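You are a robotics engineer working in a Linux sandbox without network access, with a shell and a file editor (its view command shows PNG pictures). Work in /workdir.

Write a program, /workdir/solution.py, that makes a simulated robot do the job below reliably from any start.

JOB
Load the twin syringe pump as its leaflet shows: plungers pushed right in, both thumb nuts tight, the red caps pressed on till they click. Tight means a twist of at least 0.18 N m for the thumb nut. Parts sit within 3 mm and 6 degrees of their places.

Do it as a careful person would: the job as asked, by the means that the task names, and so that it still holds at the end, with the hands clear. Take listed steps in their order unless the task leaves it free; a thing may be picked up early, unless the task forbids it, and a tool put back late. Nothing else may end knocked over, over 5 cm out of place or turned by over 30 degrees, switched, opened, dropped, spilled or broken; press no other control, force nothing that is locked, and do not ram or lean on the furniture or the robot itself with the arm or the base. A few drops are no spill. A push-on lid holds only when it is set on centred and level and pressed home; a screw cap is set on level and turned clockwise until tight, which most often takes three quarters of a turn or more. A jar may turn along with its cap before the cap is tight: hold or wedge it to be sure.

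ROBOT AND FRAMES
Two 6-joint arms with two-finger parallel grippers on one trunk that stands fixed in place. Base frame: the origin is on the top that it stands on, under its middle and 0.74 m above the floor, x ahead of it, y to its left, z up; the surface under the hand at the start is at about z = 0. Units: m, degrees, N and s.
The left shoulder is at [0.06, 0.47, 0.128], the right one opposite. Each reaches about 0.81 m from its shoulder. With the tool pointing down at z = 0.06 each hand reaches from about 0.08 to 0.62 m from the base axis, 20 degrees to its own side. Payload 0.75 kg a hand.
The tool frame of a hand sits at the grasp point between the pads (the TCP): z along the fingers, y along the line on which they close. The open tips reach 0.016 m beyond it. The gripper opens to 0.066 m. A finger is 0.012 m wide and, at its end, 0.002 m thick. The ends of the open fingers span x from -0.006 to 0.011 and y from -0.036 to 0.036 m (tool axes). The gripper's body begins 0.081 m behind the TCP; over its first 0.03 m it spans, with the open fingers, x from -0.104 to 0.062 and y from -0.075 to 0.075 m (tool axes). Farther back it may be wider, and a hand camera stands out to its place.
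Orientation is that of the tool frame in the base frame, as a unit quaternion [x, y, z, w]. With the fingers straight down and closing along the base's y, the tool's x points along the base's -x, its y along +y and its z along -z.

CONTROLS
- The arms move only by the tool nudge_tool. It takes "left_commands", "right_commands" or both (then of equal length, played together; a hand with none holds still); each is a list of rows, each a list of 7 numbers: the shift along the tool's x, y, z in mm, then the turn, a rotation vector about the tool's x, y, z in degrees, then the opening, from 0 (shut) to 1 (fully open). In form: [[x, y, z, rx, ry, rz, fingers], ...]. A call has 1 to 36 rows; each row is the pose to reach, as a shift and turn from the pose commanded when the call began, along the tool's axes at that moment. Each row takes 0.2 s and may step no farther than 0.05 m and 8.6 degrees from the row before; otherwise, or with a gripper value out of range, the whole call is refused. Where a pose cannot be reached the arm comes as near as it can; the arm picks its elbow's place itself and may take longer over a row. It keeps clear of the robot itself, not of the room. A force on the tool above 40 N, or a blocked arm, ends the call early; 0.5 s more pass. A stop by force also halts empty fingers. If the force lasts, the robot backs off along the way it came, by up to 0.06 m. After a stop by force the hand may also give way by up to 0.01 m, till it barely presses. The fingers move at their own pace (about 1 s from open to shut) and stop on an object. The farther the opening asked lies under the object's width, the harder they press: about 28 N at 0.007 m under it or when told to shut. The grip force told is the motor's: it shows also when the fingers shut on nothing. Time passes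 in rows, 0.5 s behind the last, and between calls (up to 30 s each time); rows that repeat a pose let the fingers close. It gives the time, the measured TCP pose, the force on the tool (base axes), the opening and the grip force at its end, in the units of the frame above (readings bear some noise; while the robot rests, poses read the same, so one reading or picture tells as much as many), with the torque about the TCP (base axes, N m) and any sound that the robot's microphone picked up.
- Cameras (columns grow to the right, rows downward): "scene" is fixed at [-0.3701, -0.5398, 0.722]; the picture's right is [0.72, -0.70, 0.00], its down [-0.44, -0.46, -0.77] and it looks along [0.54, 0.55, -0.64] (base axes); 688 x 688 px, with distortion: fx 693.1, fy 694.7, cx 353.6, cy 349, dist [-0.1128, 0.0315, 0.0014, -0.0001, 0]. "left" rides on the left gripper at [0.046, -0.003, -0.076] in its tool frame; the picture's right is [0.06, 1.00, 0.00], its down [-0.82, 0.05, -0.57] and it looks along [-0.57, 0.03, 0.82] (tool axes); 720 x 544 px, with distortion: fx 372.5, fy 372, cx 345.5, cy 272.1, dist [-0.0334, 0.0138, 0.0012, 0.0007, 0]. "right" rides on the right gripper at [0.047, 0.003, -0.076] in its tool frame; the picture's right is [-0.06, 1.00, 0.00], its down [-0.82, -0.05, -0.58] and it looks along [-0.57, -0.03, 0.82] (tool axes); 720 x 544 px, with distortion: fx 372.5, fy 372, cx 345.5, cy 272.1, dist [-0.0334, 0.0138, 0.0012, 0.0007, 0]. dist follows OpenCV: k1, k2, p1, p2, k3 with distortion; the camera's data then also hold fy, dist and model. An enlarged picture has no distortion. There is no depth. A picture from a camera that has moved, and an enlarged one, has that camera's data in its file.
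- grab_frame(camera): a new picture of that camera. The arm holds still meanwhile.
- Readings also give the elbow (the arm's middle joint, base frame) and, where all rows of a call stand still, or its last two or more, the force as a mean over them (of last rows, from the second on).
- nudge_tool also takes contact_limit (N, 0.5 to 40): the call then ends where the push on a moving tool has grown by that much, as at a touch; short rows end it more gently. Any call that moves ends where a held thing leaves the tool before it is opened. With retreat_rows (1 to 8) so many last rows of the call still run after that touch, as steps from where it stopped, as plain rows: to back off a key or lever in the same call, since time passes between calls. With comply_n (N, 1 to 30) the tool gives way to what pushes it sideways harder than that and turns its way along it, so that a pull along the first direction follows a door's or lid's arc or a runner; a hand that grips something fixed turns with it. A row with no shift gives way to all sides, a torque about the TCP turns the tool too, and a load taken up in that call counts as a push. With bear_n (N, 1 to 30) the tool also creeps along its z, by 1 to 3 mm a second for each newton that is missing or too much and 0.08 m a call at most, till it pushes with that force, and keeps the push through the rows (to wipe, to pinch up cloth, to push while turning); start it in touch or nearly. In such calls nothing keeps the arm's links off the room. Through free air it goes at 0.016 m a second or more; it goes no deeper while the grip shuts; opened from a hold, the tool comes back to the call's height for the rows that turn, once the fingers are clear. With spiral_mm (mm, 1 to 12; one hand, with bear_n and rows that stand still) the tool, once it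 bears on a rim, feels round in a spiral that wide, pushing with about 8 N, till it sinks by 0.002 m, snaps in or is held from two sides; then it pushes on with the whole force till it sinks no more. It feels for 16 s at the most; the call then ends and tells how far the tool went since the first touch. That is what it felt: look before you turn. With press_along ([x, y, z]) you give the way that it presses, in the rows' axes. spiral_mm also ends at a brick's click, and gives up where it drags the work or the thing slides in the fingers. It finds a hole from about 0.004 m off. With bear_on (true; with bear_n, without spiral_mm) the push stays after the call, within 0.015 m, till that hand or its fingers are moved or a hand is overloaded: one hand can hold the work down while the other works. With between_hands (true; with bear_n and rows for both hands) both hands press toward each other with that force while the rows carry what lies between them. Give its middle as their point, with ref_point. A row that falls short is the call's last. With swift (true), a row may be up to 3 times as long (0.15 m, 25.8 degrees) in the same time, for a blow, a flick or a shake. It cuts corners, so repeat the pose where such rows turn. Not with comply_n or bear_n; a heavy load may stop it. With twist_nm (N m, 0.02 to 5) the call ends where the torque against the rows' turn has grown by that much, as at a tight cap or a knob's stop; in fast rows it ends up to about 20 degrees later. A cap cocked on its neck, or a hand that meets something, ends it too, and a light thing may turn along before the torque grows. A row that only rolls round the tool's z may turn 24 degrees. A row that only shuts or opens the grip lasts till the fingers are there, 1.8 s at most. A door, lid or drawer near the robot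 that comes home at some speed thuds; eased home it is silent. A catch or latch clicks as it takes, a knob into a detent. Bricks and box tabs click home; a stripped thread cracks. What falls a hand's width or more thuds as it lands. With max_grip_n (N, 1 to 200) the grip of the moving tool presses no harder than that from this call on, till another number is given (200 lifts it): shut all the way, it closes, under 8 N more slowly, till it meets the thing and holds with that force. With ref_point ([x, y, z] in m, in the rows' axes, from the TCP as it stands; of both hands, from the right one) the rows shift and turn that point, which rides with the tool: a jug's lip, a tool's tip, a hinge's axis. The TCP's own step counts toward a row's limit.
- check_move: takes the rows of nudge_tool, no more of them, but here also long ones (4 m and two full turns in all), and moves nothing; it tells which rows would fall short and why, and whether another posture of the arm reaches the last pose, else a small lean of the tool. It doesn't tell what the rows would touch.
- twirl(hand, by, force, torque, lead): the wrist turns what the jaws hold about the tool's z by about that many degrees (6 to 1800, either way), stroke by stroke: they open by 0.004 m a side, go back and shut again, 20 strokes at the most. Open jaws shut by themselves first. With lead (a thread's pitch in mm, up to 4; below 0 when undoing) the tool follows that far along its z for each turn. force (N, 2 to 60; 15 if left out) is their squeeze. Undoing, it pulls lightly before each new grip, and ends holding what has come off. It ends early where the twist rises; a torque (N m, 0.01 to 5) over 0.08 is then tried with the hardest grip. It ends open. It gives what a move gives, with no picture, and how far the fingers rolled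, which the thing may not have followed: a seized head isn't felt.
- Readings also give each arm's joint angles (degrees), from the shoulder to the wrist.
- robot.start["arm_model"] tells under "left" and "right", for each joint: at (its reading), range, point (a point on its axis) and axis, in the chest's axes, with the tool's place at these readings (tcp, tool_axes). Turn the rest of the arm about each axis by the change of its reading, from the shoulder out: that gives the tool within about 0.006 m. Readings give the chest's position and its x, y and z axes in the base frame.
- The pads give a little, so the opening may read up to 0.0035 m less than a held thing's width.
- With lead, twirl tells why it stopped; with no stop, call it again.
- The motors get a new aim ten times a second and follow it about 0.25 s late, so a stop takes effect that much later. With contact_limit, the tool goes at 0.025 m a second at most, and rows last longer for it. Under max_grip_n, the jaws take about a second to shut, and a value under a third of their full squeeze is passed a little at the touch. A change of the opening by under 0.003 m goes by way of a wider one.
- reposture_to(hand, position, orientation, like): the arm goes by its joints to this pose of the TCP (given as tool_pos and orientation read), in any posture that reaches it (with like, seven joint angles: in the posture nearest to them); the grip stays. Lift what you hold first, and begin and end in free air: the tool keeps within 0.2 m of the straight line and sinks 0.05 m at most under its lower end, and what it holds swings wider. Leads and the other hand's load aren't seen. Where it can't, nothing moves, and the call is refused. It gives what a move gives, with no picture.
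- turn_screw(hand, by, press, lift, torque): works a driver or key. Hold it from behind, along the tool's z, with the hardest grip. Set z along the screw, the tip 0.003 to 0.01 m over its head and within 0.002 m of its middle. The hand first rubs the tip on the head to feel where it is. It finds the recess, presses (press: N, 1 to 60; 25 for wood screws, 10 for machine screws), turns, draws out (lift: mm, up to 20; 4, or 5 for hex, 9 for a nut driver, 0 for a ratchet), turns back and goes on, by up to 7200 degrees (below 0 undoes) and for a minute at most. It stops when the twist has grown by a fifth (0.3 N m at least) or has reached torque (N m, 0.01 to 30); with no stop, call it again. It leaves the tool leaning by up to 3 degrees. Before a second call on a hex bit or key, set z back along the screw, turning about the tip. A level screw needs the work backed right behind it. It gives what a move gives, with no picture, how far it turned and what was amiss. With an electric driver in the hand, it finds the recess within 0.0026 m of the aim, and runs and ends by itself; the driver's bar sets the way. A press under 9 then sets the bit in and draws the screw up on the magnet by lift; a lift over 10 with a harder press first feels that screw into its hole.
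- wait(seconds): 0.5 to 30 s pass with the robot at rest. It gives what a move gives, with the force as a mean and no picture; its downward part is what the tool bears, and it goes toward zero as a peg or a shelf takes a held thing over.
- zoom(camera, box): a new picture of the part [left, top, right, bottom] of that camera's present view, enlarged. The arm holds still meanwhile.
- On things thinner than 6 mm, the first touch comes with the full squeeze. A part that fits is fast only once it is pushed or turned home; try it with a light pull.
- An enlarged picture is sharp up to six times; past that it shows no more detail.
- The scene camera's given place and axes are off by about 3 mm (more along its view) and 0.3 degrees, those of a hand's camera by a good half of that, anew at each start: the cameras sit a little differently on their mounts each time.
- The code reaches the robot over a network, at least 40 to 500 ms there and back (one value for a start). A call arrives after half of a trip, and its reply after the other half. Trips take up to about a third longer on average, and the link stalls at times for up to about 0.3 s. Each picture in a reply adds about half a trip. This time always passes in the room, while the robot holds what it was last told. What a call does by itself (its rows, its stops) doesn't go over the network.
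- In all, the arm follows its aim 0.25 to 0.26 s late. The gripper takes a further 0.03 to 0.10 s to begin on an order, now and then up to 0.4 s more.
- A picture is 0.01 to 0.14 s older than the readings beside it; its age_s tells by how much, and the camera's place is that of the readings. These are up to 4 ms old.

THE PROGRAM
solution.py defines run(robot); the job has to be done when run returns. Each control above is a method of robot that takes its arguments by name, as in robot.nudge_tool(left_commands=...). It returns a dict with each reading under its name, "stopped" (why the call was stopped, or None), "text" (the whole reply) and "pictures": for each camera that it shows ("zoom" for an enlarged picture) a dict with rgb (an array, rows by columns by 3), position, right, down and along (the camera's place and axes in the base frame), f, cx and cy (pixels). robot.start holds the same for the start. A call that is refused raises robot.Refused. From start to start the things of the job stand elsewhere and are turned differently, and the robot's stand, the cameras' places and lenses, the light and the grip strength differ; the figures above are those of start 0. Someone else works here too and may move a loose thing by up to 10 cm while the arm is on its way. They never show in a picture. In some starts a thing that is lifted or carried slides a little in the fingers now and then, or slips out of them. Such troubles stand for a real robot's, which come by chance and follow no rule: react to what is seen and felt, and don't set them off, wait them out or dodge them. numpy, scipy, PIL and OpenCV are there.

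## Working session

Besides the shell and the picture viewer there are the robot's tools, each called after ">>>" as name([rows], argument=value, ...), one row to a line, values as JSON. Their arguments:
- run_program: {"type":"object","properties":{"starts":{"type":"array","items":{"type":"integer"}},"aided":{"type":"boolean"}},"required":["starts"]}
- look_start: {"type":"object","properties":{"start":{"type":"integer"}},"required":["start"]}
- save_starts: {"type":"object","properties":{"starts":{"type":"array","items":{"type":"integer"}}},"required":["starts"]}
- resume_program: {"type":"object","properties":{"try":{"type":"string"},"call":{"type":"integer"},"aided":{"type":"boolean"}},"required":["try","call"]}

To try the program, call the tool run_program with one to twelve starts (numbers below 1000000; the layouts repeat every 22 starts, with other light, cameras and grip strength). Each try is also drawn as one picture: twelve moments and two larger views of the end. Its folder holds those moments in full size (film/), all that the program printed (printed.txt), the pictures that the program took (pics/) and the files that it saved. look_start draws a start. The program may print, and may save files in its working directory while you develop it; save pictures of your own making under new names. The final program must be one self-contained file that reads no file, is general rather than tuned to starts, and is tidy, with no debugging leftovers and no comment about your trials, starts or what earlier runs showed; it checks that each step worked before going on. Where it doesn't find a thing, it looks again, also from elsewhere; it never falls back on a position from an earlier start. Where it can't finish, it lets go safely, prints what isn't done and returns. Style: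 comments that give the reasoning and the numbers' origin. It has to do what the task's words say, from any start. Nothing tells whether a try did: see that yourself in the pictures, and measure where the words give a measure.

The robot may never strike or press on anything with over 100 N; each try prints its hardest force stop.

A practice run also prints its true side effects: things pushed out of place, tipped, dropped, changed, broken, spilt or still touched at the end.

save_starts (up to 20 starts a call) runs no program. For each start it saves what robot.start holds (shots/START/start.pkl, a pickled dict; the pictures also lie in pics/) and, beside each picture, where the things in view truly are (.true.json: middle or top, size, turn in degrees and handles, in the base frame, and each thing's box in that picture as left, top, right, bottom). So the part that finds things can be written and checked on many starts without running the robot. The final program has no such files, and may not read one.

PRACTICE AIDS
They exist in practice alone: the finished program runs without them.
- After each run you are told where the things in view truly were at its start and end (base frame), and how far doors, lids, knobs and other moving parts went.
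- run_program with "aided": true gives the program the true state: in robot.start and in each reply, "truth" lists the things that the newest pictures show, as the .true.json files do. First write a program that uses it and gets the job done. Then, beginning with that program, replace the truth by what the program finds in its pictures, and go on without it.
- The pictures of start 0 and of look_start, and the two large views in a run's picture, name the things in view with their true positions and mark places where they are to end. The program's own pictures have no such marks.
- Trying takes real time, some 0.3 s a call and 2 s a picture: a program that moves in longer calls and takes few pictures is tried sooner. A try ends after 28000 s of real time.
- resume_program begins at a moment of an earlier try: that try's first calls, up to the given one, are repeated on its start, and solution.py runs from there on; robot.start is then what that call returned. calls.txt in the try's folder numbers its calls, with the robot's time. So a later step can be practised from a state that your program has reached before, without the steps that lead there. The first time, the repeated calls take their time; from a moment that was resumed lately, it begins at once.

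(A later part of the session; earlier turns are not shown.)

```bash
cd /workdir; cat src/10_geometry* src/20_models*
```

```text
"""Loads the twin syringe pump in its leaflet's order: two barrels, the clamp bar and its thumb nut,
two plungers, the yoke and its thumb nut, two caps.

Every thing has a model. It is found by its colours, and its pose is then measured by fitting the
model's edges to the pictures. A part goes to its seat by looks and moves, since the arms are some
degrees off their readings, and is pushed home by feel. Each step is checked by picture, sound or
torque; after a slip, a drop or a miss the hands are cleared and the part is looked for anew.
"""
import collections
import functools
import itertools
import re

import cv2
import numpy as np
from scipy.optimize import linprog
from scipy.spatial.distance import cdist
from scipy.spatial.transform import Rotation

MM = 0.001
X, Y, Z = np.eye(3)


# ----------------------------------------------------------------------------------------------
# Geometry. Poses are 4 x 4 matrices; a twist is (shift in m, turn in rad) in a pose's own axes.
# ----------------------------------------------------------------------------------------------

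def rot(axis, degrees):
    return cv2.Rodrigues(np.radians(degrees) * np.asarray(axis, float))[0]


def frame(R=np.eye(3), p=(0, 0, 0)):
    T = np.eye(4)
    T[:3, :3], T[:3, 3] = R, p
    return T


def shift(p):
    return frame(p=p)


def spin(axis, degrees):
    return frame(rot(axis, degrees))


def inv(T):
    return frame(T[:3, :3].T, -T[:3, :3].T @ T[:3, 3])


def apply(T, points):
    return np.asarray(points) @ np.swapaxes(T[..., :3, :3], -1, -2) + (T[:, None, :3, 3] if T.ndim > 2
                                                                      else T[:3, 3])


def skew(v):
    return np.cross(np.eye(3), np.asarray(v)[..., None, :])


def from_twist(twist):
    """The screw motion of a twist, or of each in an array of them."""
    turn = np.linalg.norm(twist[..., 3:], axis=-1)[..., None, None] + 1e-7
    K = skew(twist[..., 3:]) / turn
    T = np.tile(np.eye(4), twist.shape[:-1] + (1, 1))
    T[..., :3, :3] += np.sin(turn) * K + (1 - np.cos(turn)) * K @ K
    swept = np.eye(3) + (1 - np.cos(turn)) / turn * K + (1 - np.sin(turn) / turn) * K @ K
    T[..., :3, 3:] = swept @ twist[..., :3, None]
    return T


def step_between(A, B):
    """Shift (m) and rotation vector (rad) from pose A to pose B, in A's axes."""
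    D = inv(A) @ B
    return np.r_[D[:3, 3], Rotation.from_matrix(D[:3, :3]).as_rotvec()]


def between(A, B, share):
    step = step_between(A, B) * share
    return A @ frame(cv2.Rodrigues(step[3:])[0], step[:3])


def adjoint(T):
    """Carries a twist from the axes of T to the axes that T is given in."""
    R = T[:3, :3]
    return np.block([[R, skew(T[:3, 3]) @ R], [np.zeros((3, 3)), R]])


def apart(A, B):
    """Distance (m) and angle (degrees) between two poses."""
    step = step_between(A, B)
    return np.linalg.norm(step[:3]), np.degrees(np.linalg.norm(step[3:]))


def unit(v):
    return np.asarray(v) / (np.linalg.norm(v, axis=-1, keepdims=True) + 1e-12)


def angle(a, b):
    return np.degrees(np.arccos(np.clip(unit(a) @ unit(b), -1, 1)))


def turn_onto(a, b):
    """The smallest rotation that takes direction a to direction b."""
    return rot(unit(np.cross(a, b)), angle(a, b))


def spread(mm, degrees):
    """Covariance of a twist from standard deviations (one number, or one an axis)."""
    return np.diag(np.r_[np.ones(3) * mm * MM, np.radians(np.ones(3) * degrees)] ** 2)


class Solid:
    """A convex piece of a model, lofted through rings (mm) with equally many corners."""

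    def __init__(self, paint, *rings):
        self.paint = paint
        self.corners = np.concatenate(rings) * MM
        n, layers = len(rings[0]), len(rings)
        faces = [list(range(n)), list(range(n * (layers - 1), n * layers))]
        for k, i in itertools.product(range(layers - 1), range(n)):
            j = (i + 1) % n
            faces.append([k * n + i, k * n + j, k * n + n + j, k * n + n + i])
        self.middle = self.corners.mean(0)
        normals, offsets, sides = [], [], {}
        for f, face in enumerate(faces):
            p = self.corners[face]
            normal = unit(np.cross(p - p[0], np.roll(p, -1, 0) - p[0]).sum(0) * 1e6)
            normal *= np.sign(normal @ (p.mean(0) - self.middle))
            normals.append(normal)
            offsets.append(normal @ p.mean(0))
            for edge in zip(face, face[1:] + face[:1]):
                sides.setdefault(tuple(sorted(edge)), []).append(f)
        self.normals, self.offsets = np.array(normals), np.array(offsets)
        self.edges, self.sides = np.array(list(sides)), np.array(list(sides.values()))
        # Faces that meet at under 35 degrees stand for a smooth surface: no line shows there.
        a, b = self.normals[self.sides.T]
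        self.sharp = (a * b).sum(1) < np.cos(np.radians(35))

    def pierce(self, origin, rays):
        """How far along each ray the solid begins (inf for a miss), and at which face."""
        slope = rays @ self.normals.T
        slope[np.abs(slope) < 1e-12] = 1e-12
        reach = (self.offsets - self.normals @ origin) / slope
        entering = np.where(slope < 0, reach, -np.inf)
        first, last = entering.max(1), np.where(slope > 0, reach, np.inf).min(1)
        return np.where((first < last) & (first > 0), first, np.inf), entering.argmax(1)

    def distance(self, points):
        """Distance from the solid (a lower bound near its edges); negative inside."""
        return (points @ self.normals.T - self.offsets).max(-1)


def rectangle(x0, x1, y0, y1, z):
    return np.array([[x0, y0, z], [x1, y0, z], [x1, y1, z], [x0, y1, z]], float)


def box(paint, x0, x1, y0, y1, z0, z1):
    return Solid(paint, rectangle(x0, x1, y0, y1, z0), rectangle(x0, x1, y0, y1, z1))


def turned(paint, profile, axis='y', at=(0, 0), sides=32):
    """A body of revolution; profile lists (place along the axis, radius)."""
    a = np.arange(sides) * 2 * np.pi / sides
    order = [0, 2, 1] if axis == 'y' else [0, 1, 2]
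    return Solid(paint, *[np.c_[at[0] + r * np.cos(a), at[1] + r * np.sin(a), np.full(sides, h)]
                          [:, order] for h, r in profile])
# ----------------------------------------------------------------------------------------------
# Models, in mm, measured on the things themselves with the hand cameras.
# ----------------------------------------------------------------------------------------------

# Colours (red, green, blue) in even light. Steel mirrors its surroundings and has none of its own.
PAINTS = {
    'mat': (.36, .46, .42), 'board': (.5, .51, .52), 'dark': (.2, .2, .2), 'knurled': (.27, .27, .27),
    'black': (.04, .04, .04), 'white': (.8, .79, .73), 'bright': (.72, .72, .72), 'seal': (.97, .97, .95),
    'glass': (.54, .56, .55), 'blue': (.17, .24, .42), 'red': (.76, .28, .25), 'orange': (.92, .57, .31),
    'green': (.28, .55, .4), 'steel': None, 'hole': None}


class Shape:
    """A kind of thing: `solids` as the cameras see it, `bulk` as the hands must go round it.

    `rests` are the turns with which it can lie; they become poses on the plane z = 0.
    """

    wedges = ()

    def __init__(self, name, solids, bulk, rests=(np.eye(4),)):
        self.name, self.solids, self.bulk = name, solids, bulk
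        self.corners = np.concatenate([solid.corners for solid in bulk])
        self.middle = (self.corners.min(0) + self.corners.max(0)) / 2
        self.rests = [self.lying(turn) for turn in rests]

    def lying(self, turn):
        return shift(-np.r_[apply(turn, self.middle)[:2], apply(turn, self.corners)[:, 2].min()]) @ turn


def notched(x0, x1, y0, y1, bottom, vertex, top, notches):
    """A dark rail with right-angled V notches."""
    wide = top - vertex
    feet = zip((x0, *notches), (*notches, x1))
    crests = zip((x0, *np.add(notches, wide)), (*np.subtract(notches, wide), x1))
    return [box('dark', x0, x1, y0, y1, bottom, vertex)] + [
        Solid('dark', rectangle(*foot, y0, y1, vertex), rectangle(*crest, y0, y1, top))
        for foot, crest in zip(feet, crests)]


def pump_shape():
    """Origin in the middle of the case's bottom, on 7 mm feet; y points the way the nozzles do."""
    def rounded(inset, z):
        turns = np.radians([quarter + a for quarter in (0, 90, 180, 270) for a in (0, 30, 60, 90)])
        centres = np.repeat([[1, 1], [-1, 1], [-1, -1], [1, -1]], 4, 0) * [57.5, 120]
        return np.c_[centres + (5 - inset) * np.c_[np.cos(turns), np.sin(turns)], np.full(16, z)]
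    top = 45.4
    case = Solid('white', rounded(0, 0), *[rounded(4.9 * (1 - np.cos(a)), top - 4.9 * (1 - np.sin(a)))
                                           for a in np.radians([0, 30, 60, 90])])
    saddles = [piece for y in ((0, 22), (64.1, 74)) for piece in notched(-54, 54, *y, top, 61.6, 73.1, (-34, 34))]
    plate = Solid('steel', rectangle(-54, 54, -10.1, -6.1, top), rectangle(-54, 54, -10.1, -6.1, 64.5),
                  rectangle(-54, 54, -10.1, -7.5, 66.3))
    carriage = [box('dark', -53.8, 53.8, -81.9, -51.4, top, 58.7),
                box('dark', -45.8, 45.8, -108, -100.4, top, 58.6)]
    posts, studs = [], []
    for y, a, b, (foot, shoulder, head) in ((12, 10, 4, (73.1, 90.5, 92.3)),
                                            (-66.2, 4, 9, (58.7, 76.5, 79))):
        posts.append(Solid('steel', *[rectangle(-a + c, a - c, y - b + c, y + b - c, z)
                                      for c, z in ((0, foot), (0, shoulder), (1.5, head))]))
        studs.append(turned('steel', [(head, 2.9), (104.5, 2.9), (105.5, 2)], 'z', (0, y), 16))
    rods = [turned('steel', [(-100.4, r), (-10.1, r)], 'y', (x, 51.8), 16)
            for x, r in ((-39, 2), (0, 4), (39, 2))]
    bulk = [box('white', -62.5, 62.5, -125, 125, -7, top), box('steel', -41, 41, -100, -11, top, 54),
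            box('steel', -3, 3, 9, 15, 90, 108), box('steel', -3, 3, -69, -63, 79, 108), plate]
    return Shape('pump', [case, plate] + saddles + carriage + posts + studs + rods,
                 bulk + saddles + carriage + posts)


def board_shape():
    """The board on which barrels, plungers and caps are laid out, with its rails."""
    solids = [box('board', -109.6, 109.6, -159.7, 159.7, 0, 9.7)]
    solids += notched(-95, -20, -28, -12, 9.7, 19.9, 23.3, (-80, -35))
    for y in ((54, 62), (118, 126)):
        solids += notched(-100, -10, *y, 9.7, 15.6, 24.1, (-80, -30)) + notched(5, 95, *y, 9.7, 19.2, 25.1, (25, 75))
    return Shape('board', solids, solids)


def leaflet_shape():
    """An A3 sheet that leans back by 30 degrees over its foot; its drawings' green and orange mark it."""
    def slab(paint, y0, y1, low, high, front):
        return Solid(paint, *[rectangle(v / 2 + front, v / 2 + front + 1, y0, y1, v * .866) for v in (low, high)])
    return Shape('leaflet', [slab('white', -210, 210, 0, 298, 0), slab('green', -143, -119, 13, 70, -.3),
                             slab('green', 65, 93, 45, 76, -.3), slab('orange', -99, -86, 12, 71, -.3)],
                 [Solid('white', rectangle(-12, 200, -222, 222, 0), rectangle(140, 160, -222, 222, 270))])


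def pinch(point, depth, yaws, leans):
    """Tool poses that pinch at this point, the fingertips going `depth` past it.

    The pads' middle is 2 mm along the tool's x and their ends are 16 mm along its z. A lean turns
    the tool about the line on which it closes, which the pads allow on flat and round sides alike.
    """
    return np.array([shift(np.array(point) * MM) @ spin(Z, yaw) @ spin(Y, 180 - lean)
                     @ shift(np.array([-2, 0, depth - 16 - 5 * abs(np.sin(np.radians(lean)))]) * MM)
                     for yaw in yaws for lean in leans])


class Part(Shape):
    """A loose part. `twins` are the turns that leave it the same.

    `grips` lists (width, tool poses): the first of them can bring it to its seat, the others serve
    when it has fallen badly. It is laid down in its first rest or, where the hand cannot turn it
    that far, in one of `halfway`: from these it tips the right way, or is taken once more.
    """

    def __init__(self, name, solids, bulk, rests, twins, grips, halfway=()):
        super().__init__(name, solids, bulk, rests)
        self.twins, self.lays = np.array(twins), self.rests[:1] + [self.lying(turn) for turn in halfway]
        self.axis = unit(step_between(*twins[:2])[3:]) if len(twins) > 4 else np.zeros(3)  # of a round part
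        self.grips = np.concatenate([poses for _, poses in grips])
        self.widths = np.concatenate([np.full(len(poses), width * MM) for width, poses in grips])
        self.seating = len(grips[0][1])
        # Fallen into a gap it stays at any slant; a fit of the edges finds that from 11 degrees off.
        for pose in (self.lying(spin(X, slant)) for slant in np.arange(0, 360, 22.5)):
            if not any(self.alike(pose, other) for other in (*self.rests, *self.wedges)):
                self.wedges += (pose,)

    def flip(self, axis):
        return shift(self.middle) @ spin(axis, 180) @ shift(-self.middle)

    def alike(self, one, other, within=20):
        """Whether two poses have the same side up, to so many degrees."""
        return angle((one @ self.twins)[:, 2, :3], other[2, :3]).min() < within


def round_part(name, pieces, hole, tilts, grips, halfway=()):
    """A part turned about y, its origin in the end that faces the pump's carriage."""
    solids = [turned(paint, profile) for paint, profile in pieces]
    solids += [turned('hole', [(-.02, hole), (0, hole)])] if hole else []
    bulk = [turned(paint, [profile[0], profile[-1]], sides=8) for paint, profile in pieces]
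    return Part(name, solids, bulk, [spin(X, tilt) for tilt in tilts], [spin(Y, a) for a in range(0, 360, 10)],
                grips, halfway)


def flipped(axis, height):
    return shift(Z * height / 2 * MM) @ spin(axis, 180) @ shift(-Z * height / 2 * MM)


LEANS, ALL_ROUND, ACROSS, ALONG = range(-50, 51, 10), range(-180, 180, 15), (90, -90), (0, 180)
PUMP, BOARD, LEAFLET = FIXTURES = pump_shape(), board_shape(), leaflet_shape()
BARREL = round_part(  # held between the two saddles
    'barrel', [('blue', [(0, 14.8), (3.9, 14.8)]), ('glass', [(3.9, 9.5), (81.1, 9.5)]),
               ('blue', [(81.1, 9.4), (85.1, 9.4)]), ('blue', [(85.1, 4.9), (91.4, 4.9)]),
               ('steel', [(91.4, 2), (98.5, 2)])],
    9.4, (-3.8,), [(19, pinch((0, y, 0), depth, ACROSS, LEANS)) for y, depth in ((48, 9), (20, 5), (48, 3), (74, 4))])
PLUNGER = round_part(  # held on the 40 mm that stay out, its tip in the camera's view
    'plunger', [('blue', [(0, 10.8), (4.8, 10.8)]), ('bright', [(4.8, 6.8), (113.4, 6.8)]),
                ('seal', [(113.4, 7.1), (123.8, 7.1), (125, 6)])],
    # At each lean the fingers go midway between its thumb pad and the rail that it lies on.
    0, (-1.8,), [(13.5, np.concatenate([pinch((0, 18 + lean / 10, 0), 9, (90,), (lean,)) for lean in LEANS[4:]]))]
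    + [(13.5, pinch((0, y, 0), 4, ACROSS, LEANS)) for y in (20, 48, 76, 104)])
CAP = round_part(  # its rail is 6 mm under its axis
    'cap', [('red', [(0, 6), (.5, 6.52), (21.5, 6.52), (22, 6)])],
    4.3, (0, 90, -90), [(13, pinch((0, 13, 0), 3.5, ACROSS, LEANS)), (22, pinch((0, 11, 0), 2.5, ALONG, (0,)))]
    + [(13, pinch((0, y, 0), 2.5, ACROSS, ALL_ROUND[6:19])) for y in (6, 16)],
    [spin(X, 40), spin(X, -40)])  # it falls flat from up to 60 degrees
BAR = Part(
    'clamp bar', [box('orange', -47.9, 47.9, -7.9, 7.9, 0, 8.2), box('hole', -10.6, 10.6, -4.7, 4.7, -.02, 8.22)],
    [box('orange', x, x + 24, -8, 8, 0, 8.2) for x in range(-48, 48, 24)],
    [np.eye(4), spin(X, 90)], [np.eye(4), spin(Z, 180), flipped(X, 8.2), flipped(Y, 8.2)],
    [(16, pinch((x, 0, 4), 2.5, ALONG, LEANS)) for x in (0, 22, 41)]
    + [(8.2, spin(X, 90) @ pinch((x, 4.1, 0), 1, ALONG, LEANS)) for x in (18, 41)],
    [spin(X, 50), spin(X, -50)])  # it falls flat from up to 63 degrees
YOKE = Part(
    'yoke', [box('green', -52, 52, -13.9, 14.8, 0, 34.6), box('green', -52, 52, 14.8, 29.9, 29.1, 34.6),
             box('black', -4.7, 4.7, -9.7, 9.7, -.02, 34.62)]
    + [box('green', *x, 24.6, 29.9, 0, 29.1) for x in ((-52, -43.4), (-24.7, 24.7), (43.4, 52))],
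    [box('green', x, x + 26, -14, 30, 0, 34.6) for x in range(-52, 52, 26)],
    [np.eye(4), spin(X, 180), spin(X, 90), spin(X, -90), spin(Y, 90), spin(Y, -90)], [np.eye(4)],
    [(44, pinch((0, 8, 19), 4, ALONG, LEANS))]
    + [(44, pinch((x, 8, 17), 4, ALONG, ALL_ROUND)) for x in (-45, -18, 18, 45)]
    + [(34.6, spin(X, 90) @ pinch((x, 17.3, -4), 4, ALONG, ALL_ROUND)) for x in (-45, -18, 18, 45)]
    + [(47.3, side @ pinch((x, 0, 34.6), 7, ACROSS, LEANS[3:8]))  # one finger in the slot, one on an end
       for x in (-28.35, 28.35) for side in (np.eye(4), flipped(Y, 34.6))],
    [spin(Y, 90), spin(Y, -90)])  # standing on an end, it can be taken across either pair of sides
NUT = Part(  # held on the wrist's axis
    'thumb nut', [turned('knurled', [(4, 12.7), (14, 12.7)], 'z'), turned('dark', [(0, 6.5), (4, 6.5)], 'z'),
                  turned('black', [(-.02, 3.3), (14.02, 3.3)], 'z', sides=16)],
    [turned('dark', [(0, 13), (14, 13)], 'z', sides=8)],
    [np.eye(4), spin(X, 90), spin(X, 180)], [spin(Z, a) for a in range(0, 360, 15)],
    [(26, pinch((0, 0, 7), 4, (0,), (0,)) @ shift(2 * MM * X)), (26, pinch((0, 0, 9), 3, (0,), ALL_ROUND)),
     (26, pinch((0, 0, 10), 2.5, (0,), np.arange(-37.5, 38, 15)))],
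    [spin(X, 45), spin(X, 100)])  # it falls flat from up to 70 degrees


def finger_solids(opening):
    """The two fingers in the tool's frame; the first of each three is its pointed end."""
    h = opening / MM / 2 - 0.15
    sections = [rectangle(-2, 8, h, h + 1.6, 16), rectangle(-15.7, 15.8, h + 3.8, h + 17.2, -22),
                rectangle(-30, 22, h + 7.8, h + 34, -62), rectangle(-10, 22, h + 10, h + 40, -38),
                rectangle(-30, 25, h + 8, h + 40, -64)]
    return [Solid('black', sections[a] * [1, side, 1], sections[b] * [1, side, 1])
            for side in (1, -1) for a, b in ((0, 1), (1, 2), (3, 4))]
```

```bash
cd /workdir; cat src/50_plan*
```

```text
# ----------------------------------------------------------------------------------------------
# Planning: which hand takes a part how, and by which way it gets there without touching anything.
# ----------------------------------------------------------------------------------------------

def probes(solids, spacing):
    """Points along the edges of these solids."""
    points = []
    for solid in solids:
        for a, b in solid.corners[solid.edges]:
            points.append(np.linspace(a, b, int(np.linalg.norm(b - a) / spacing) + 2))
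    return np.unique(np.concatenate(points).round(4), axis=0)


# The gripper's body is a cross: the fingers' rail, the camera, a housing opposite, the wrist behind.
GRIPPER = [box('black', -42, 42, -77, 77, -111, -75), box('black', 25, 68, -22, 22, -105, -63),
           box('black', -108, -30, -32, 32, -150, -85), turned('black', [(-200, 40), (-111, 40)], 'z', sides=6)]
GRIPPER_CORNERS = np.concatenate([solid.corners for solid in GRIPPER])
# The robot's own fixtures: the camera mast, leaning back from the origin, and an arm's foot.
MAST = [turned('black', [(0, 52), (30, 52)], 'z', sides=8),
        Solid('black', rectangle(-25, 25, -25, 25, 30), rectangle(-125, -75, -25, 25, 400))]
FOOT = [turned('black', [(0, 105), (20, 105)], 'z', sides=8), turned('black', [(20, 60), (160, 60)], 'z', sides=8)]
# Radius and height (m) of two cylinders about an arm's foot into which check_move lets no part of its hand.
KEEP_OUT = (0.111, 0.078), (0.06, 0.137)
# The bench beyond the mat's right end belongs to another job, whose things stand up to 90 mm high.
NEIGHBOUR = [box('dark', 220, 600, -400, -15, 0, 90)]

TABLE = np.array([[-0.12, -0.62], [0.62, 0.62]])  # the corners of what the hands can reach of it


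@functools.cache
def hand_model(opening):
    """The solids of a hand, and points on them that lie closest together at the fingertips."""
    fingers = finger_solids(opening)
    return fingers + GRIPPER, np.r_[probes(fingers[0::3], 0.008), probes(fingers[1::3] + fingers[2::3], 0.025),
                                    probes(GRIPPER, 0.035)]


class Room:
    """What a hand has to keep clear of, as things stand now."""

    def __init__(self, world, without=None, hands=(), margin=6 * MM):
        self.margin = margin  # the room that the gripper's body needs more than the fingertips
        self.placed = [(MAST, np.eye(4))] + [(FOOT, shift(arm.shoulder * [1, 1, 0])) for arm in world.arms]
        self.placed += [(NEIGHBOUR, shift(world.mat_end * Y))]
        self.placed += [(GRIPPER + finger_solids(arm.opening), arm.pose()) for arm in hands]
        self.placed += [(thing.shape.bulk, thing.pose()) for thing in world.known() if thing is not without]
        self.corners = np.concatenate([apply(pose, s.corners) for solids, pose in self.placed for s in solids])

    def distance(self, points, beyond=0.03):
        """How far each point is from the table or a thing; far ones just get `beyond`."""
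        flat = points.reshape(-1, 3)
        distance = np.minimum(flat[:, 2], beyond)
        for solids, pose in self.placed:
            local = apply(inv(pose), flat)
            corners = np.concatenate([solid.corners for solid in solids])
            near = np.flatnonzero(np.all((local > corners.min(0) - beyond) & (local < corners.max(0) + beyond), 1))
            for solid in solids if len(near) else ():
                distance[near] = np.minimum(distance[near], solid.distance(local[near]))
        return distance.reshape(points.shape[:-1])

    def floor(self):
        """A function that tells the height of what stands at points of the table."""
        cell = 2 * MM
        heights = np.zeros((np.ptp(TABLE, axis=0)[::-1] / cell).astype(int), np.float32)
        pieces = [apply(pose, solid.corners) for solids, pose in self.placed for solid in solids]
        for corners in sorted(pieces, key=lambda corners: corners[:, 2].max()):
            outline = cv2.convexHull(((corners[:, :2] - TABLE[0]) / cell).astype(np.int32))
            cv2.fillConvexPoly(heights, outline, corners[:, 2].max())

        def height(points):
            u = np.clip((points[..., :2] - TABLE[0]) / cell, 0, np.array(heights.shape[::-1]) - 1).astype(int)
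            return heights[u[..., 1], u[..., 0]]
        return height

    def clearance(self, arm, tools, opening, load=None):
        """The room to spare at each tool pose."""
        solids, points = hand_model(round(opening, 3))
        x, y, z = np.moveaxis(apply(tools, points) - arm.shoulder * [1, 1, 0], -1, 0)
        from_foot = np.min([np.maximum(np.hypot(x, y) - radius, z - top) for radius, top in KEEP_OUT], (0, 2))
        margin = self.margin * np.clip(-points[:, 2] / 0.08, 0, 1)
        if load is not None:
            carried = apply(load.local, probes(load.shape.bulk, 0.012))
            points, margin = np.r_[points, carried], np.r_[margin, np.zeros(len(carried))]
        spare = np.minimum((self.distance(apply(tools, points)) - margin).min(1), from_foot - 8 * MM)
        spare = np.minimum(spare, self.distance(arm.forearms(tools), 0.07).min(1) - 0.04)
        near = np.linalg.norm(self.corners - tools[:, None, :3, 3], axis=2).min(0) < 0.17
        if near.any():
            corners = apply(np.linalg.inv(tools), self.corners[near])
            for solid in solids:
                spare = np.minimum(spare, solid.distance(corners).min(1) - self.margin / 1.5 * (solid in GRIPPER))
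        return spare


def strain(arm, tools):
    """What speaks against each tool pose: a lean, a stretched or folded arm, a twisted wrist."""
    cost = np.full(tools.shape[:-2], np.inf)
    down = (tools[..., 2, 2] < -0.45) & (np.abs(tools[..., 2, 1]) < 0.66)
    if down.any():
        T = tools[down]
        q = arm.angles_for(T)
        lean = np.degrees(np.arccos(np.minimum(-T[:, 2, 2], 1)))
        terms = [lean / 30, (lean / 35) ** 2, np.degrees(np.arcsin(T[:, 2, 1])) / 8,
                 np.maximum(65 - q[:, 2], 0) / 18, np.maximum(q[:, 2] - 150, 0) / 12,
                 np.maximum(45 - q[:, 4], 0) / 20, q[:, 5] / 130]
        cost[down] = np.where(np.all((q > LOWEST + 4) & (q < HIGHEST - 4), 1), np.square(terms).sum(0), np.inf)
    return cost


def stances(arm, room, tools, opening, approach):
    """The cost of each tool pose, counting the room on its approach. The first axis lists choices
    of which one is enough, so of very many poses only the least strained are checked."""
    cost = strain(arm, tools)
    cases = max(np.isfinite(cost).any(0).sum(), 1)
    np.put_along_axis(cost, np.argsort(cost, 0)[max(1000 // cases, 3):], np.inf, 0)
    for offset in approach:
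        open_ = np.isfinite(cost)
        if open_.any():
            moved = shift(offset) @ tools[open_]
            spare = room.clearance(arm, moved, opening)
            fine = (spare > -0.5 * MM) & arm.reaches(moved)
            cost[open_] += np.where(fine, np.maximum(1 - spare / (4 * MM), 0) ** 2, np.inf)
    return cost


FROM_ABOVE = [0 * Z, 0.025 * Z, 0.055 * Z]
RELAY_COST = 3  # as bad as a lean of 38 degrees
# How much wider than a part the fingers stand: to take it, to take it in a tight place, to let it go.
WIDE, TIGHT, LOOSE = 17 * MM, 6 * MM, 10 * MM

Hold = collections.namedtuple('Hold', 'cost arm grip twin opening')


def holds(world, room, shape, pose, count, gape, approach):
    """For each hand and each of a part's first `count` grips, the best way to hold it at this pose."""
    found = []
    for arm, width in itertools.product(world.arms, np.unique(shape.widths[:count])):
        grips = np.flatnonzero(shape.widths[:count] == width)
        costs = stances(arm, room, pose @ shape.twins[:, None] @ shape.grips[grips], width + gape, approach)
        found += [Hold(cost.min(), arm, grip, shape.twins[cost.argmin()], width + gape)
                  for grip, cost in zip(grips, costs.T) if np.isfinite(cost.min())]
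    return found


def clear_spots(world, room, shape, lay, arms):
    """Poses in which a part lies free, in reach of these arms and well ahead of the mast."""
    board, slab, usual = world.board.pose(), BOARD.solids[0], lay is shape.lays[0]
    grid = np.mgrid[0.1:0.4:0.015 if len(arms) > 1 else 0.03, -0.42:0.43:0.02].reshape(2, -1).T
    grid = grid[np.all([np.hypot(*(grid - arm.shoulder[:2]).T) < 0.62 for arm in arms], 0)]
    poses = np.array([shift([*place, 0]) @ spin(Z, yaw) for place in grid
                      for yaw in range(0, 360, 360 if shape is NUT and usual else 30)])
    outline = apply(lay, probes(shape.bulk, 0.015)) * [1, 1, 0]
    on_board = slab.distance(apply(inv(board) @ poses, outline + 0.005 * Z)).max(1) < -0.004
    poses[on_board, 2, 3] = slab.corners[:, 2].max()
    if shape in (BAR, YOKE) and usual:  # long enough to lie across a pair of rails, between their notches
        poses = np.r_[poses, [board @ shift(np.array(place) * MM) @ spin(Z, yaw)
                              for place in ((-55, 90, 24.1), (50, 90, 25.1)) for yaw in (90, -90)]]
    # Taken 9 mm up, the outline is 9 mm from what bears it: nothing else may come nearer.
    return poses[room.distance(apply(poses, outline + 0.009 * Z)).min(1) > 0.008] @ lay


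def most_upright(shape, lay, hold):
    """The tool poses of a hold that lean least as the part is laid in this way, and what that costs."""
    tools = shape.twins @ shape.grips[hold.grip]
    lean = np.degrees(np.arccos(np.clip(-(lay @ tools)[:, 2, 2], -1, 1)))
    lean[apply(lay @ tools, GRIPPER_CORNERS)[..., 2].min(1) < 6 * MM] = np.inf  # it would touch the table
    return hold.cost + (lean.min() / 30) ** 2, hold, tools[lean <= lean.min() + 0.5]


def relay(world, room, shape, lay, ends, best):
    """The spot at which a hold of each of `ends` is easiest, if that costs less than `best`;
    gives the cost, the spot and the hold of the first end."""
    # Each end keeps its eight best grips. Strain is quickly told, so it sets the order of the spots.
    ends = [sorted((most_upright(shape, lay, hold) for hold in end), key=lambda choice: choice[0])[:8] for end in ends]
    result = best, None, None
    if sum(end[0][0] for end in ends) + RELAY_COST >= best:
        return result
    spots = clear_spots(world, room, shape, lay, {end[0][1].arm for end in ends})
    least = sum(np.min([hold.cost + strain(hold.arm, spots @ tools[:, None]).min(0) for _, hold, tools in end], 0)
                for end in ends) + RELAY_COST
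    for tried, n in enumerate(np.argsort(least)[:150]):
        if least[n] >= result[0] - 0.03 * tried:  # the longer the search, the more a spot has to promise
            break
        costs = [[hold.cost + stances(hold.arm, room, spots[n] @ tools, shape.widths[hold.grip] + gape,
                                      FROM_ABOVE[::2]).min()
                  for _, hold, tools in end] for end, gape in zip(ends, (LOOSE, WIDE))]
        cost = sum(map(min, costs)) + RELAY_COST
        if cost < result[0]:
            result = cost, spots[n], ends[0][np.argmin(costs[0])][1]
    return result


def stages(world, shape, pose, gives):
    """The ways in which a part at this pose can usefully be laid down: for each the lay, the holds
    that can go on from there (none where it tips over by itself), and a cost for the moves to come."""
    def rank(pose):
        return next((k for k, lay in enumerate(shape.lays) if shape.alike(pose, lay)), len(shape.lays))
    yield shape.lays[0], [gives], 0
    anyhow = [Hold(0, arm, grip, None, None) for arm in world.arms for grip in range(len(shape.grips))]
    # Left about the way up that it is, it can at least be put where there is room to turn it.
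    for lay, further in [(lay, 12) for lay in shape.lays[1:rank(pose)]] + [
            (rest, 100) for rest in shape.rests[1:] if shape.alike(pose, rest, 70)]:
        onward = [[hold._replace(cost=min(most_upright(shape, better, hold)[0] for better in shape.lays[:rank(lay)]))
                   for hold in anyhow]] if any(shape.alike(lay, rest) for rest in shape.rests) else []
        yield lay, onward, further


def plan(world, part, seat, approach, movable):
    """The next move of a part toward its seat: a hold and None to bring it there, or a hold and a
    spot to lay it down where a hand can take it as the seat needs. None and None if no hand fits."""
    shape, room = part.shape, Room(world, part)
    gives = holds(world, room, shape, seat, shape.seating, LOOSE, approach)
    if not gives:
        raise Trouble(f'no hand can get at the place of the {part.name}')
    best = np.inf, None, None
    # The usual grips first; then all, with the fingers less open; last of all with no margin round the hand.
    for count, gape, narrow, extra in ((shape.seating, WIDE, room, 0), (len(shape.grips), TIGHT, room, 4),
                                       (len(shape.grips), TIGHT, Room(world, part, margin=0), 200)):
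        if best[0] < extra + RELAY_COST:
            break
        takes = [take._replace(cost=take.cost + extra)
                 for take in holds(world, narrow, shape, part.pose(), count, gape, FROM_ABOVE)]
        choices = [(take.cost + give.cost, None, take) for take in takes for give in gives if take[1:3] == give[1:3]]
        best = min([best] + choices, key=lambda choice: choice[0])
        for lay, onward, further in stages(world, shape, part.pose(), gives) if takes and movable else ():
            cost, spot, take = relay(world, room, shape, lay, [takes] + onward, best[0] - further)
            if take:
                best = cost + further, spot, take
            if not extra:
                break
    if best[2]: say('plan', part.name, 'cost %.1f' % best[0], best[2].arm.name, 'grip', best[2].grip, 'gape %.0f' % ((best[2].opening - shape.widths[best[2].grip]) * 1e3), best[1] is not None and np.r_[best[1][:3, 3] * 1e3, best[1][2, :3]])
    return best[2], best[1]


def set_aside(world, arm, wanted):
    """A tool pose at which a hand can lay its part down: as wanted, or else near there.

    A part that has pivoted far in the fingers goes down aslant, and drops level when let go.
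    """
    part, shape, room = arm.load, arm.load.shape, Room(world, arm.load)
    places = itertools.chain([wanted[None]], (clear_spots(world, room, shape, lay, [arm]) for lay in shape.lays))
    for spots in places:
        spots, choices = (spots[:, None] @ shape.twins).reshape(-1, 4, 4), []
        for slant in (0, 15, -15, 30, -30, 50, -50) if len(spots) else ():
            tools = spots @ inv(part.local) @ spin(Y, slant)
            lowest = [apply(poses, shape.corners)[..., 2].min(1) for poses in (spots, tools @ part.local)]
            tools[:, 2, 3] += lowest[0] - lowest[1]
            cost = stances(arm, room, tools, arm.width + LOOSE, FROM_ABOVE) + (slant / 12) ** 2
            cost += np.linalg.norm(spots[:, :3, 3] - wanted[:3, 3], axis=1) / 0.2
            choices.append((cost.min(), tools[cost.argmin()]))
            cost, tool = min(choices, key=lambda choice: choice[0])
            if cost < 3:
                break
        if choices and np.isfinite(cost):
            return tool
    raise Trouble(f'there is nowhere to lay the {part.name} down')


def tool_pose(point, facing, lean=0):
    """Fingers down, the camera looking toward the heading `facing`, the fingers leaning that way."""
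    return shift(point) @ spin(Z, facing) @ spin(Y, 180 - lean)


def lookout(world, point, distance):
    """The arm and tool pose from which a hand's camera best sees a point, well above its fingers."""
    room, choices = Room(world), []
    for arm in (arm for arm in world.arms if arm.load is None):
        sighted = apply(arm.eye.local, distance * unit([0, -0.36, 1]))
        tools = np.array([tool_pose(point, facing, lean) @ shift(-sighted)
                          for facing in range(0, 360, 20) for lean in (-25, -10, 5, 20)])
        cost = strain(arm, tools) + np.where(room.clearance(arm, tools, FULL_OPENING) > 0.02, 0, np.inf)
        cost += np.abs(arm.angles_for(tools) - arm.angles).max(1) / 60
        choices.append((cost.min(), arm, tools[cost.argmin()]))
    cost, arm, tool = min(choices, key=lambda choice: choice[0])
    return (arm, tool) if np.isfinite(cost) else None


def raised(arm, angles, height):
    """A posture this much higher, drawn in toward the shoulder where the arm is too short."""
    pose = shift(height * Z) @ arm.pose(angles)
    wrist = pose[:3, 3] - HAND * pose[:3, 2] - arm.shoulder
    out = np.hypot(*wrist[:2])
    pose[:2, 3] -= wrist[:2] / out * max(out - np.sqrt(max(0.57 ** 2 - wrist[2] ** 2, 0.01)), 0)
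    return arm.angles_for(pose) if height else angles


def sweep(arm, stops):
    """Readings a row apart through these postures: at most 28 mm and 6.5 degrees, eased at the ends."""
    fine = np.concatenate([np.linspace(a, b, 24)[1:] for a, b in zip(stops, stops[1:])])
    fine = np.r_[stops[:1], fine]
    poses = [arm.forward(q) for q in fine]
    run = np.cumsum([0] + [max(d / 0.028, a / 6.5) + 1e-6 for d, a in map(apart, poses, poses[1:])])
    rows = int(run[-1]) + 4
    speed = np.minimum(np.minimum(np.arange(1, rows + 1), np.arange(rows, 0, -1)) / 3, 1)
    marks = np.cumsum(speed) / speed.sum() * run[-1]
    return np.transpose([np.interp(marks, run, joint) for joint in fine.T])


def route(world, arm, pose):
    """A free way to a tool pose: straight in the joints, over what lies between, or round the mast."""
    room = Room(world, arm.load, [other for other in world.arms if other is not arm])
    goal = arm.angles_for(pose)
    ends = room.clearance(arm, np.array([arm.pose(), pose]), arm.opening, arm.load)
    best, heights = None, (0, .04, .09, .15, .22)
    for first, second, detour in sorted(itertools.product(heights, heights, (0, .1)), key=sum):
        stops = [arm.angles, raised(arm, arm.angles, first), raised(arm, goal, second), goal]
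        if detour:
            halfway = arm.pose((stops[1] + stops[2]) / 2)
            halfway[0, 3] = 0.2  # between the mast and the leaflet
            stops.insert(2, arm.angles_for(halfway))
        path = sweep(arm, [stops[0], *np.clip(stops[1:], LOWEST, HIGHEST)])
        tools = np.array([arm.pose(q) for q in path])
        # Under way the arm trails and sags by a centimetre or two; near the ends less will do.
        gone = np.linalg.norm(tools[:, None, :3, 3] - [arm.pose()[:3, 3], pose[:3, 3]], axis=2)
        wanted = np.minimum((ends - 3 * MM + 0.25 * gone).min(1), 0.02)
        lacking = (wanted - room.clearance(arm, tools, arm.opening, arm.load)).max()
        if best is None or lacking < best[0]:
            best = lacking, path
        if lacking < 0:
            break
    if best[0] > 0.012:
        raise Trouble(f'there is no free way for the {arm.name} arm')
    return best[1]
```

```bash
cd /workdir; cat src/60_task* 
```

```text
# ----------------------------------------------------------------------------------------------
# Handling: taking a part up, bringing it to a pose, letting it go.
# ----------------------------------------------------------------------------------------------

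class Hands:
    def __init__(self, robot):
        self.robot, self.world = robot, World(robot)

    def go(self, arm, pose):
        arm.travel(route(self.world, arm, pose))

    def park(self, arm):
        pose = tool_pose([0.33, arm.shoulder[1], 0.33], 0)
        if apart(arm.pose(), pose)[0] > 0.04:
            self.go(arm, pose)

    def take_turn(self, arm):
        for other in self.world.arms:
            if other is not arm:
                self.park(other)

    def scan(self, eye, things, points=None, hints=()):
        """One picture, searched for those of these things that are lost; true if none is left."""
        world = self.world
        picture = world.picture(eye, points, closest=6)
        world.match(picture, eye, world.landmarks)
        finder = Finder(world, picture, eye)
        return all([thing.found or finder.find(thing, hints) for thing in things])

    def hover(self, point, distance):
        """Brings a free hand's camera over a point; gives that camera, if any can get there."""
        view = lookout(self.world, point, distance)
        if view:
            self.take_turn(view[0])
            view[0].grip(FULL_OPENING)
            self.go(*view)
            return view[0].eye

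    def search(self, things, near=None, hints=()):
        """Looks for lost things: where one was last, with the scene camera, then all over the table."""
        world = self.world

        def from_above(x, y, distance):
            eye = self.hover([x, y, 0.01], distance)
            return eye and self.scan(eye, things, hints=hints)
        if near is not None and from_above(*near[:2], 0.27):
            return
        for arm in world.arms:
            self.park(arm)
        for y0, y1 in ((-500, 50), (-100, 450)) if world.known() else ((-500, 450),):
            if self.scan(world.scene, things, box('mat', -50, 480, y0, y1, 0, 60).corners, hints):
                return
        # Till the leaflet is known, the hands stay higher than its top.
        distance = 0.33 if world.known(LEAFLET) else 0.42
        for y, x in itertools.product((-0.36, -0.18, 0, 0.18, 0.36), (0.28, 0.08)):
            if from_above(x, y, distance):
                return
        raise Trouble('not found: ' + ', '.join(thing.name for thing in things if not thing.found))

    def orient(self, eye, cap):
        """A cap's outline is the same either way round, but its groove lies 2 mm off its middle,
        toward the open end. True if the groove shows."""
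        picture = self.world.picture(eye, apply(cap.pose(), CAP.corners), closest=4)
        if not self.world.match(picture, eye, [cap]):
            return False
        if abs(cap.pose()[2, 1]) > 0.6:  # it stands on end, and will be laid flat first
            return True
        pose = inv(eye.pose()) @ cap.pose()
        facing = 6.5 * MM * unit(inv(pose)[:3, 3] * [1, 0, 1])
        offsets = np.arange(-3.5, 3.5, 0.1) * MM
        rings = [rot(Y, a) @ facing + CAP.middle + np.outer(offsets, Y) for a in range(-40, 41, 10)]
        u = np.clip(picture.project(apply(pose, rings)) + 0.5, 0, picture.size - 1).astype(int)
        red = picture.rgb[u[..., 1], u[..., 0], 0].mean(0)
        say('groove', offsets[red.argmin()] * 1e3, red.min() / np.median(red))
        if offsets[red.argmin()] > 0:
            cap.put(cap.pose() @ CAP.flip(Z), spread(2, 3))
        return red.min() < 0.9 * np.median(red)

    def locate(self, parts):
        """Finds parts and confirms each in a further, closer picture: two views also fix its height."""
        world, doubtful, near = self.world, list(parts), None
        world.decoys, fresh = [], set()
        for _ in range(len(parts) + 6):
            lost = [part for part in doubtful if not part.found]
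            if lost:
                self.search(lost, near)
                fresh.update(lost)
            part = doubtful[0]
            near = part.middle()
            eye = self.hover(near, 0.2)
            if eye is None:
                raise Trouble(f'the {part.name} lies out of reach')
            picture = world.picture(eye)
            world.match(picture, eye, world.landmarks)
            for other in list(doubtful):
                seen = apply(inv(eye.pose()), other.middle())
                if np.linalg.norm(seen) < 0.3 and picture.shows(picture.project(seen), 40):
                    other.loosen(lying(other.pose(), 1.5, 2, 1))
                    if world.match(picture, eye, [other]) and (other.shape is not CAP or self.orient(eye, other)):
                        doubtful.remove(other)
            if not doubtful:
                return
            if part in doubtful:
                part.lose()
                if not Finder(world, picture, eye).find(part) and part in fresh:
                    world.decoys.append(near)
                fresh.add(part)
        raise Trouble(f'the {doubtful[0].name} does not show clearly')

    def relocate(self, part, *hints):
        """Finds a part afresh. Moved along its length, it would still half fit where it was."""
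        if part.found:
            near, hints = part.middle(), (part.pose(), *hints)
            part.lose()
            self.search([part], near, hints)
        self.locate([part])

    def survey(self):
        world = self.world
        for arm in world.arms:
            arm.grip(FULL_OPENING)
            arm.travel(sweep(arm, [arm.angles, raised(arm, arm.angles, max(0.33 - arm.pose()[2, 3], 0.01))]))
        for arm in world.arms:
            self.park(arm)
            world.calibrate(arm)
        self.search(world.things[:3])
        world.mat_end = world.pump.middle()[1] - 0.62  # the pump stands that far from it
        self.locate(world.things[3:])

    def see(self, arm, thing, *landmarks):
        """Looks at a thing with a hand's camera; true if it and the first landmark are where expected."""
        points = None if landmarks else apply(thing.pose(), thing.shape.corners)
        # A pinch lets a part slide between the pads and pivot on them: mostly a little, at times far.
        for slide in (1, 6) if thing is arm.load else (0,):
            own = adjoint(inv(thing.local))
            thing.loosen(own @ spread([1, 0.1, 1], [0.2, 2, 0.2]) @ own.T * slide ** 2)
            seen = self.world.look(arm.eye, [thing, *landmarks], points, closest=1.3)
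            if thing in seen:
                break
        return all(one in seen for one in (thing, *landmarks[:1]))

    def check(self, arm, thing, *landmarks):
        expected = thing.pose()
        if not self.see(arm, thing, *landmarks):
            names = ' and the '.join(one.name for one in (thing, *landmarks[:1]))
            raise Trouble(f'the picture does not show the {names} as expected')
        if apart(expected, thing.pose())[1] > 120:
            raise Trouble(f'the {thing.name} is the other way round than it seemed')

    def reach(self, part, hold):
        """Brings the open fingers round a part, looking at it three times on the way down."""
        arm, arm.width = hold.arm, part.shape.widths[hold.grip]

        def tool(height):
            return shift(height * Z) @ part.pose() @ hold.twin @ part.shape.grips[hold.grip]
        self.take_turn(arm)
        arm.grip(hold.opening)
        self.go(arm, tool(0.055))
        for height, within in ((0.055, 8 * MM), (0.022, (hold.opening - arm.width) / 8), (0, 1 * MM)):
            arm.settle(tool(height), within)
            self.check(arm, part)
        for _ in range(3):
            arm.settle(tool(0), 1 * MM)
            if apart(arm.pose(), tool(0))[0] < 3.5 * MM:
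                return
            # A fingertip stands on something and sticks there, so the hand comes down afresh.
            self.withdraw(arm, 0.008)
            arm.settle(tool(0.012), 1 * MM)
            self.check(arm, part)
        raise Trouble(f'the fingers do not get round the {part.name}')

    def pick(self, part, hold):
        arm = hold.arm
        self.reach(part, hold)
        arm.grip(0)
        arm.load, arm.source = part, part.pose()
        # As the pads shut they may turn it and it may pivot on them, but it hardly rolls between them.
        own = adjoint(frame((inv(part.pose() @ hold.twin) @ arm.pose())[:3, :3]))
        part.put(part.pose() @ hold.twin, own @ spread(1.5, [0.8, 2, 2]) @ own.T, arm)
        if not arm.holding():
            raise Trouble(f'the fingers have not closed on the {part.name}')

    def lift(self, arm):
        self.withdraw(arm, 0.05)
        self.check(arm, arm.load)
        say('held', arm.load.local[:3, 3] * 1e3, arm.opening, arm.reply[arm.name + '_finger_force'])

    def let_go(self, arm):
        part, arm.load = arm.load, None
        part.put(part.pose(), spread(1.5, 2))
        arm.grip(arm.width + LOOSE)

    def withdraw(self, arm, height=0.045):
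        arm.travel(arm.line(shift(height * Z) @ arm.pose(), 8 * MM))

    def lay_down(self, arm, wanted):
        """Lowers the held part till something bears it, at the wanted pose or on a free spot near it."""
        part = arm.load
        for _ in range(3):
            tool, held = set_aside(self.world, arm, wanted), part.local
            self.go(arm, shift(0.045 * Z) @ tool)
            self.check(arm, part)
            if apart(held, part.local)[1] < 4:  # else it has pivoted on the way
                break
        tool = tool @ held @ inv(part.local)
        for height in (0.028, 0.012):
            arm.travel(arm.line(shift(height * Z) @ tool))
        arm.push(shift(-0.008 * Z) @ tool, -Z, 6, apply(part.local, part.shape.middle))
        self.let_go(arm)
        if abs(arm.pose()[2, 1]) > 0.3:  # one finger is under the part: it has to slide out
            arm.travel(arm.line(arm.pose() @ shift(-0.02 * Z)))
        self.withdraw(arm)

    def fetch(self, part, seat, approach):
        """Gets a part into a hand that can bring it to its seat, by way of the table if need be."""
        for _ in range(6):
            hold, spot = plan(self.world, part, seat, approach, movable=True)
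            if hold is None:
                raise Trouble(f'no hand can take the {part.name} as it lies')
            upset = not part.shape.alike(part.pose(), part.shape.rests[0])
            self.pick(part, hold)
            self.lift(hold.arm)
            if spot is None:
                return hold.arm
            self.lay_down(hold.arm, spot)
            if upset or not self.see(hold.arm, part):
                self.relocate(part)
        raise Trouble(f'the {part.name} does not come to lie as a hand needs it')

    def free(self, arm):
        """Empties a hand after some trouble, and takes it up and away."""
        if arm.load and arm.holding():
            self.lay_down(arm, arm.source)
        elif arm.load:
            self.let_go(arm)
        elif arm.fingers == 0:
            arm.grip(arm.opening + LOOSE)
        if arm.pose()[2, 3] < 0.15:
            self.withdraw(arm)

    def recover(self):
        """Clears the hands after some trouble, and makes sure of the pump and the board."""
        world = self.world
        for arm in world.arms:
            self.free(arm)
        for arm in world.arms:
            self.park(arm)
        picture = world.picture(world.scene, box('mat', -50, 480, -500, 450, 0, 60).corners)
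        seen = world.match(picture, world.scene, world.landmarks)
        for landmark in world.landmarks:
            if landmark not in seen:
                near = landmark.middle() if landmark.found else None
                landmark.lose()
                self.search([landmark], near)
```

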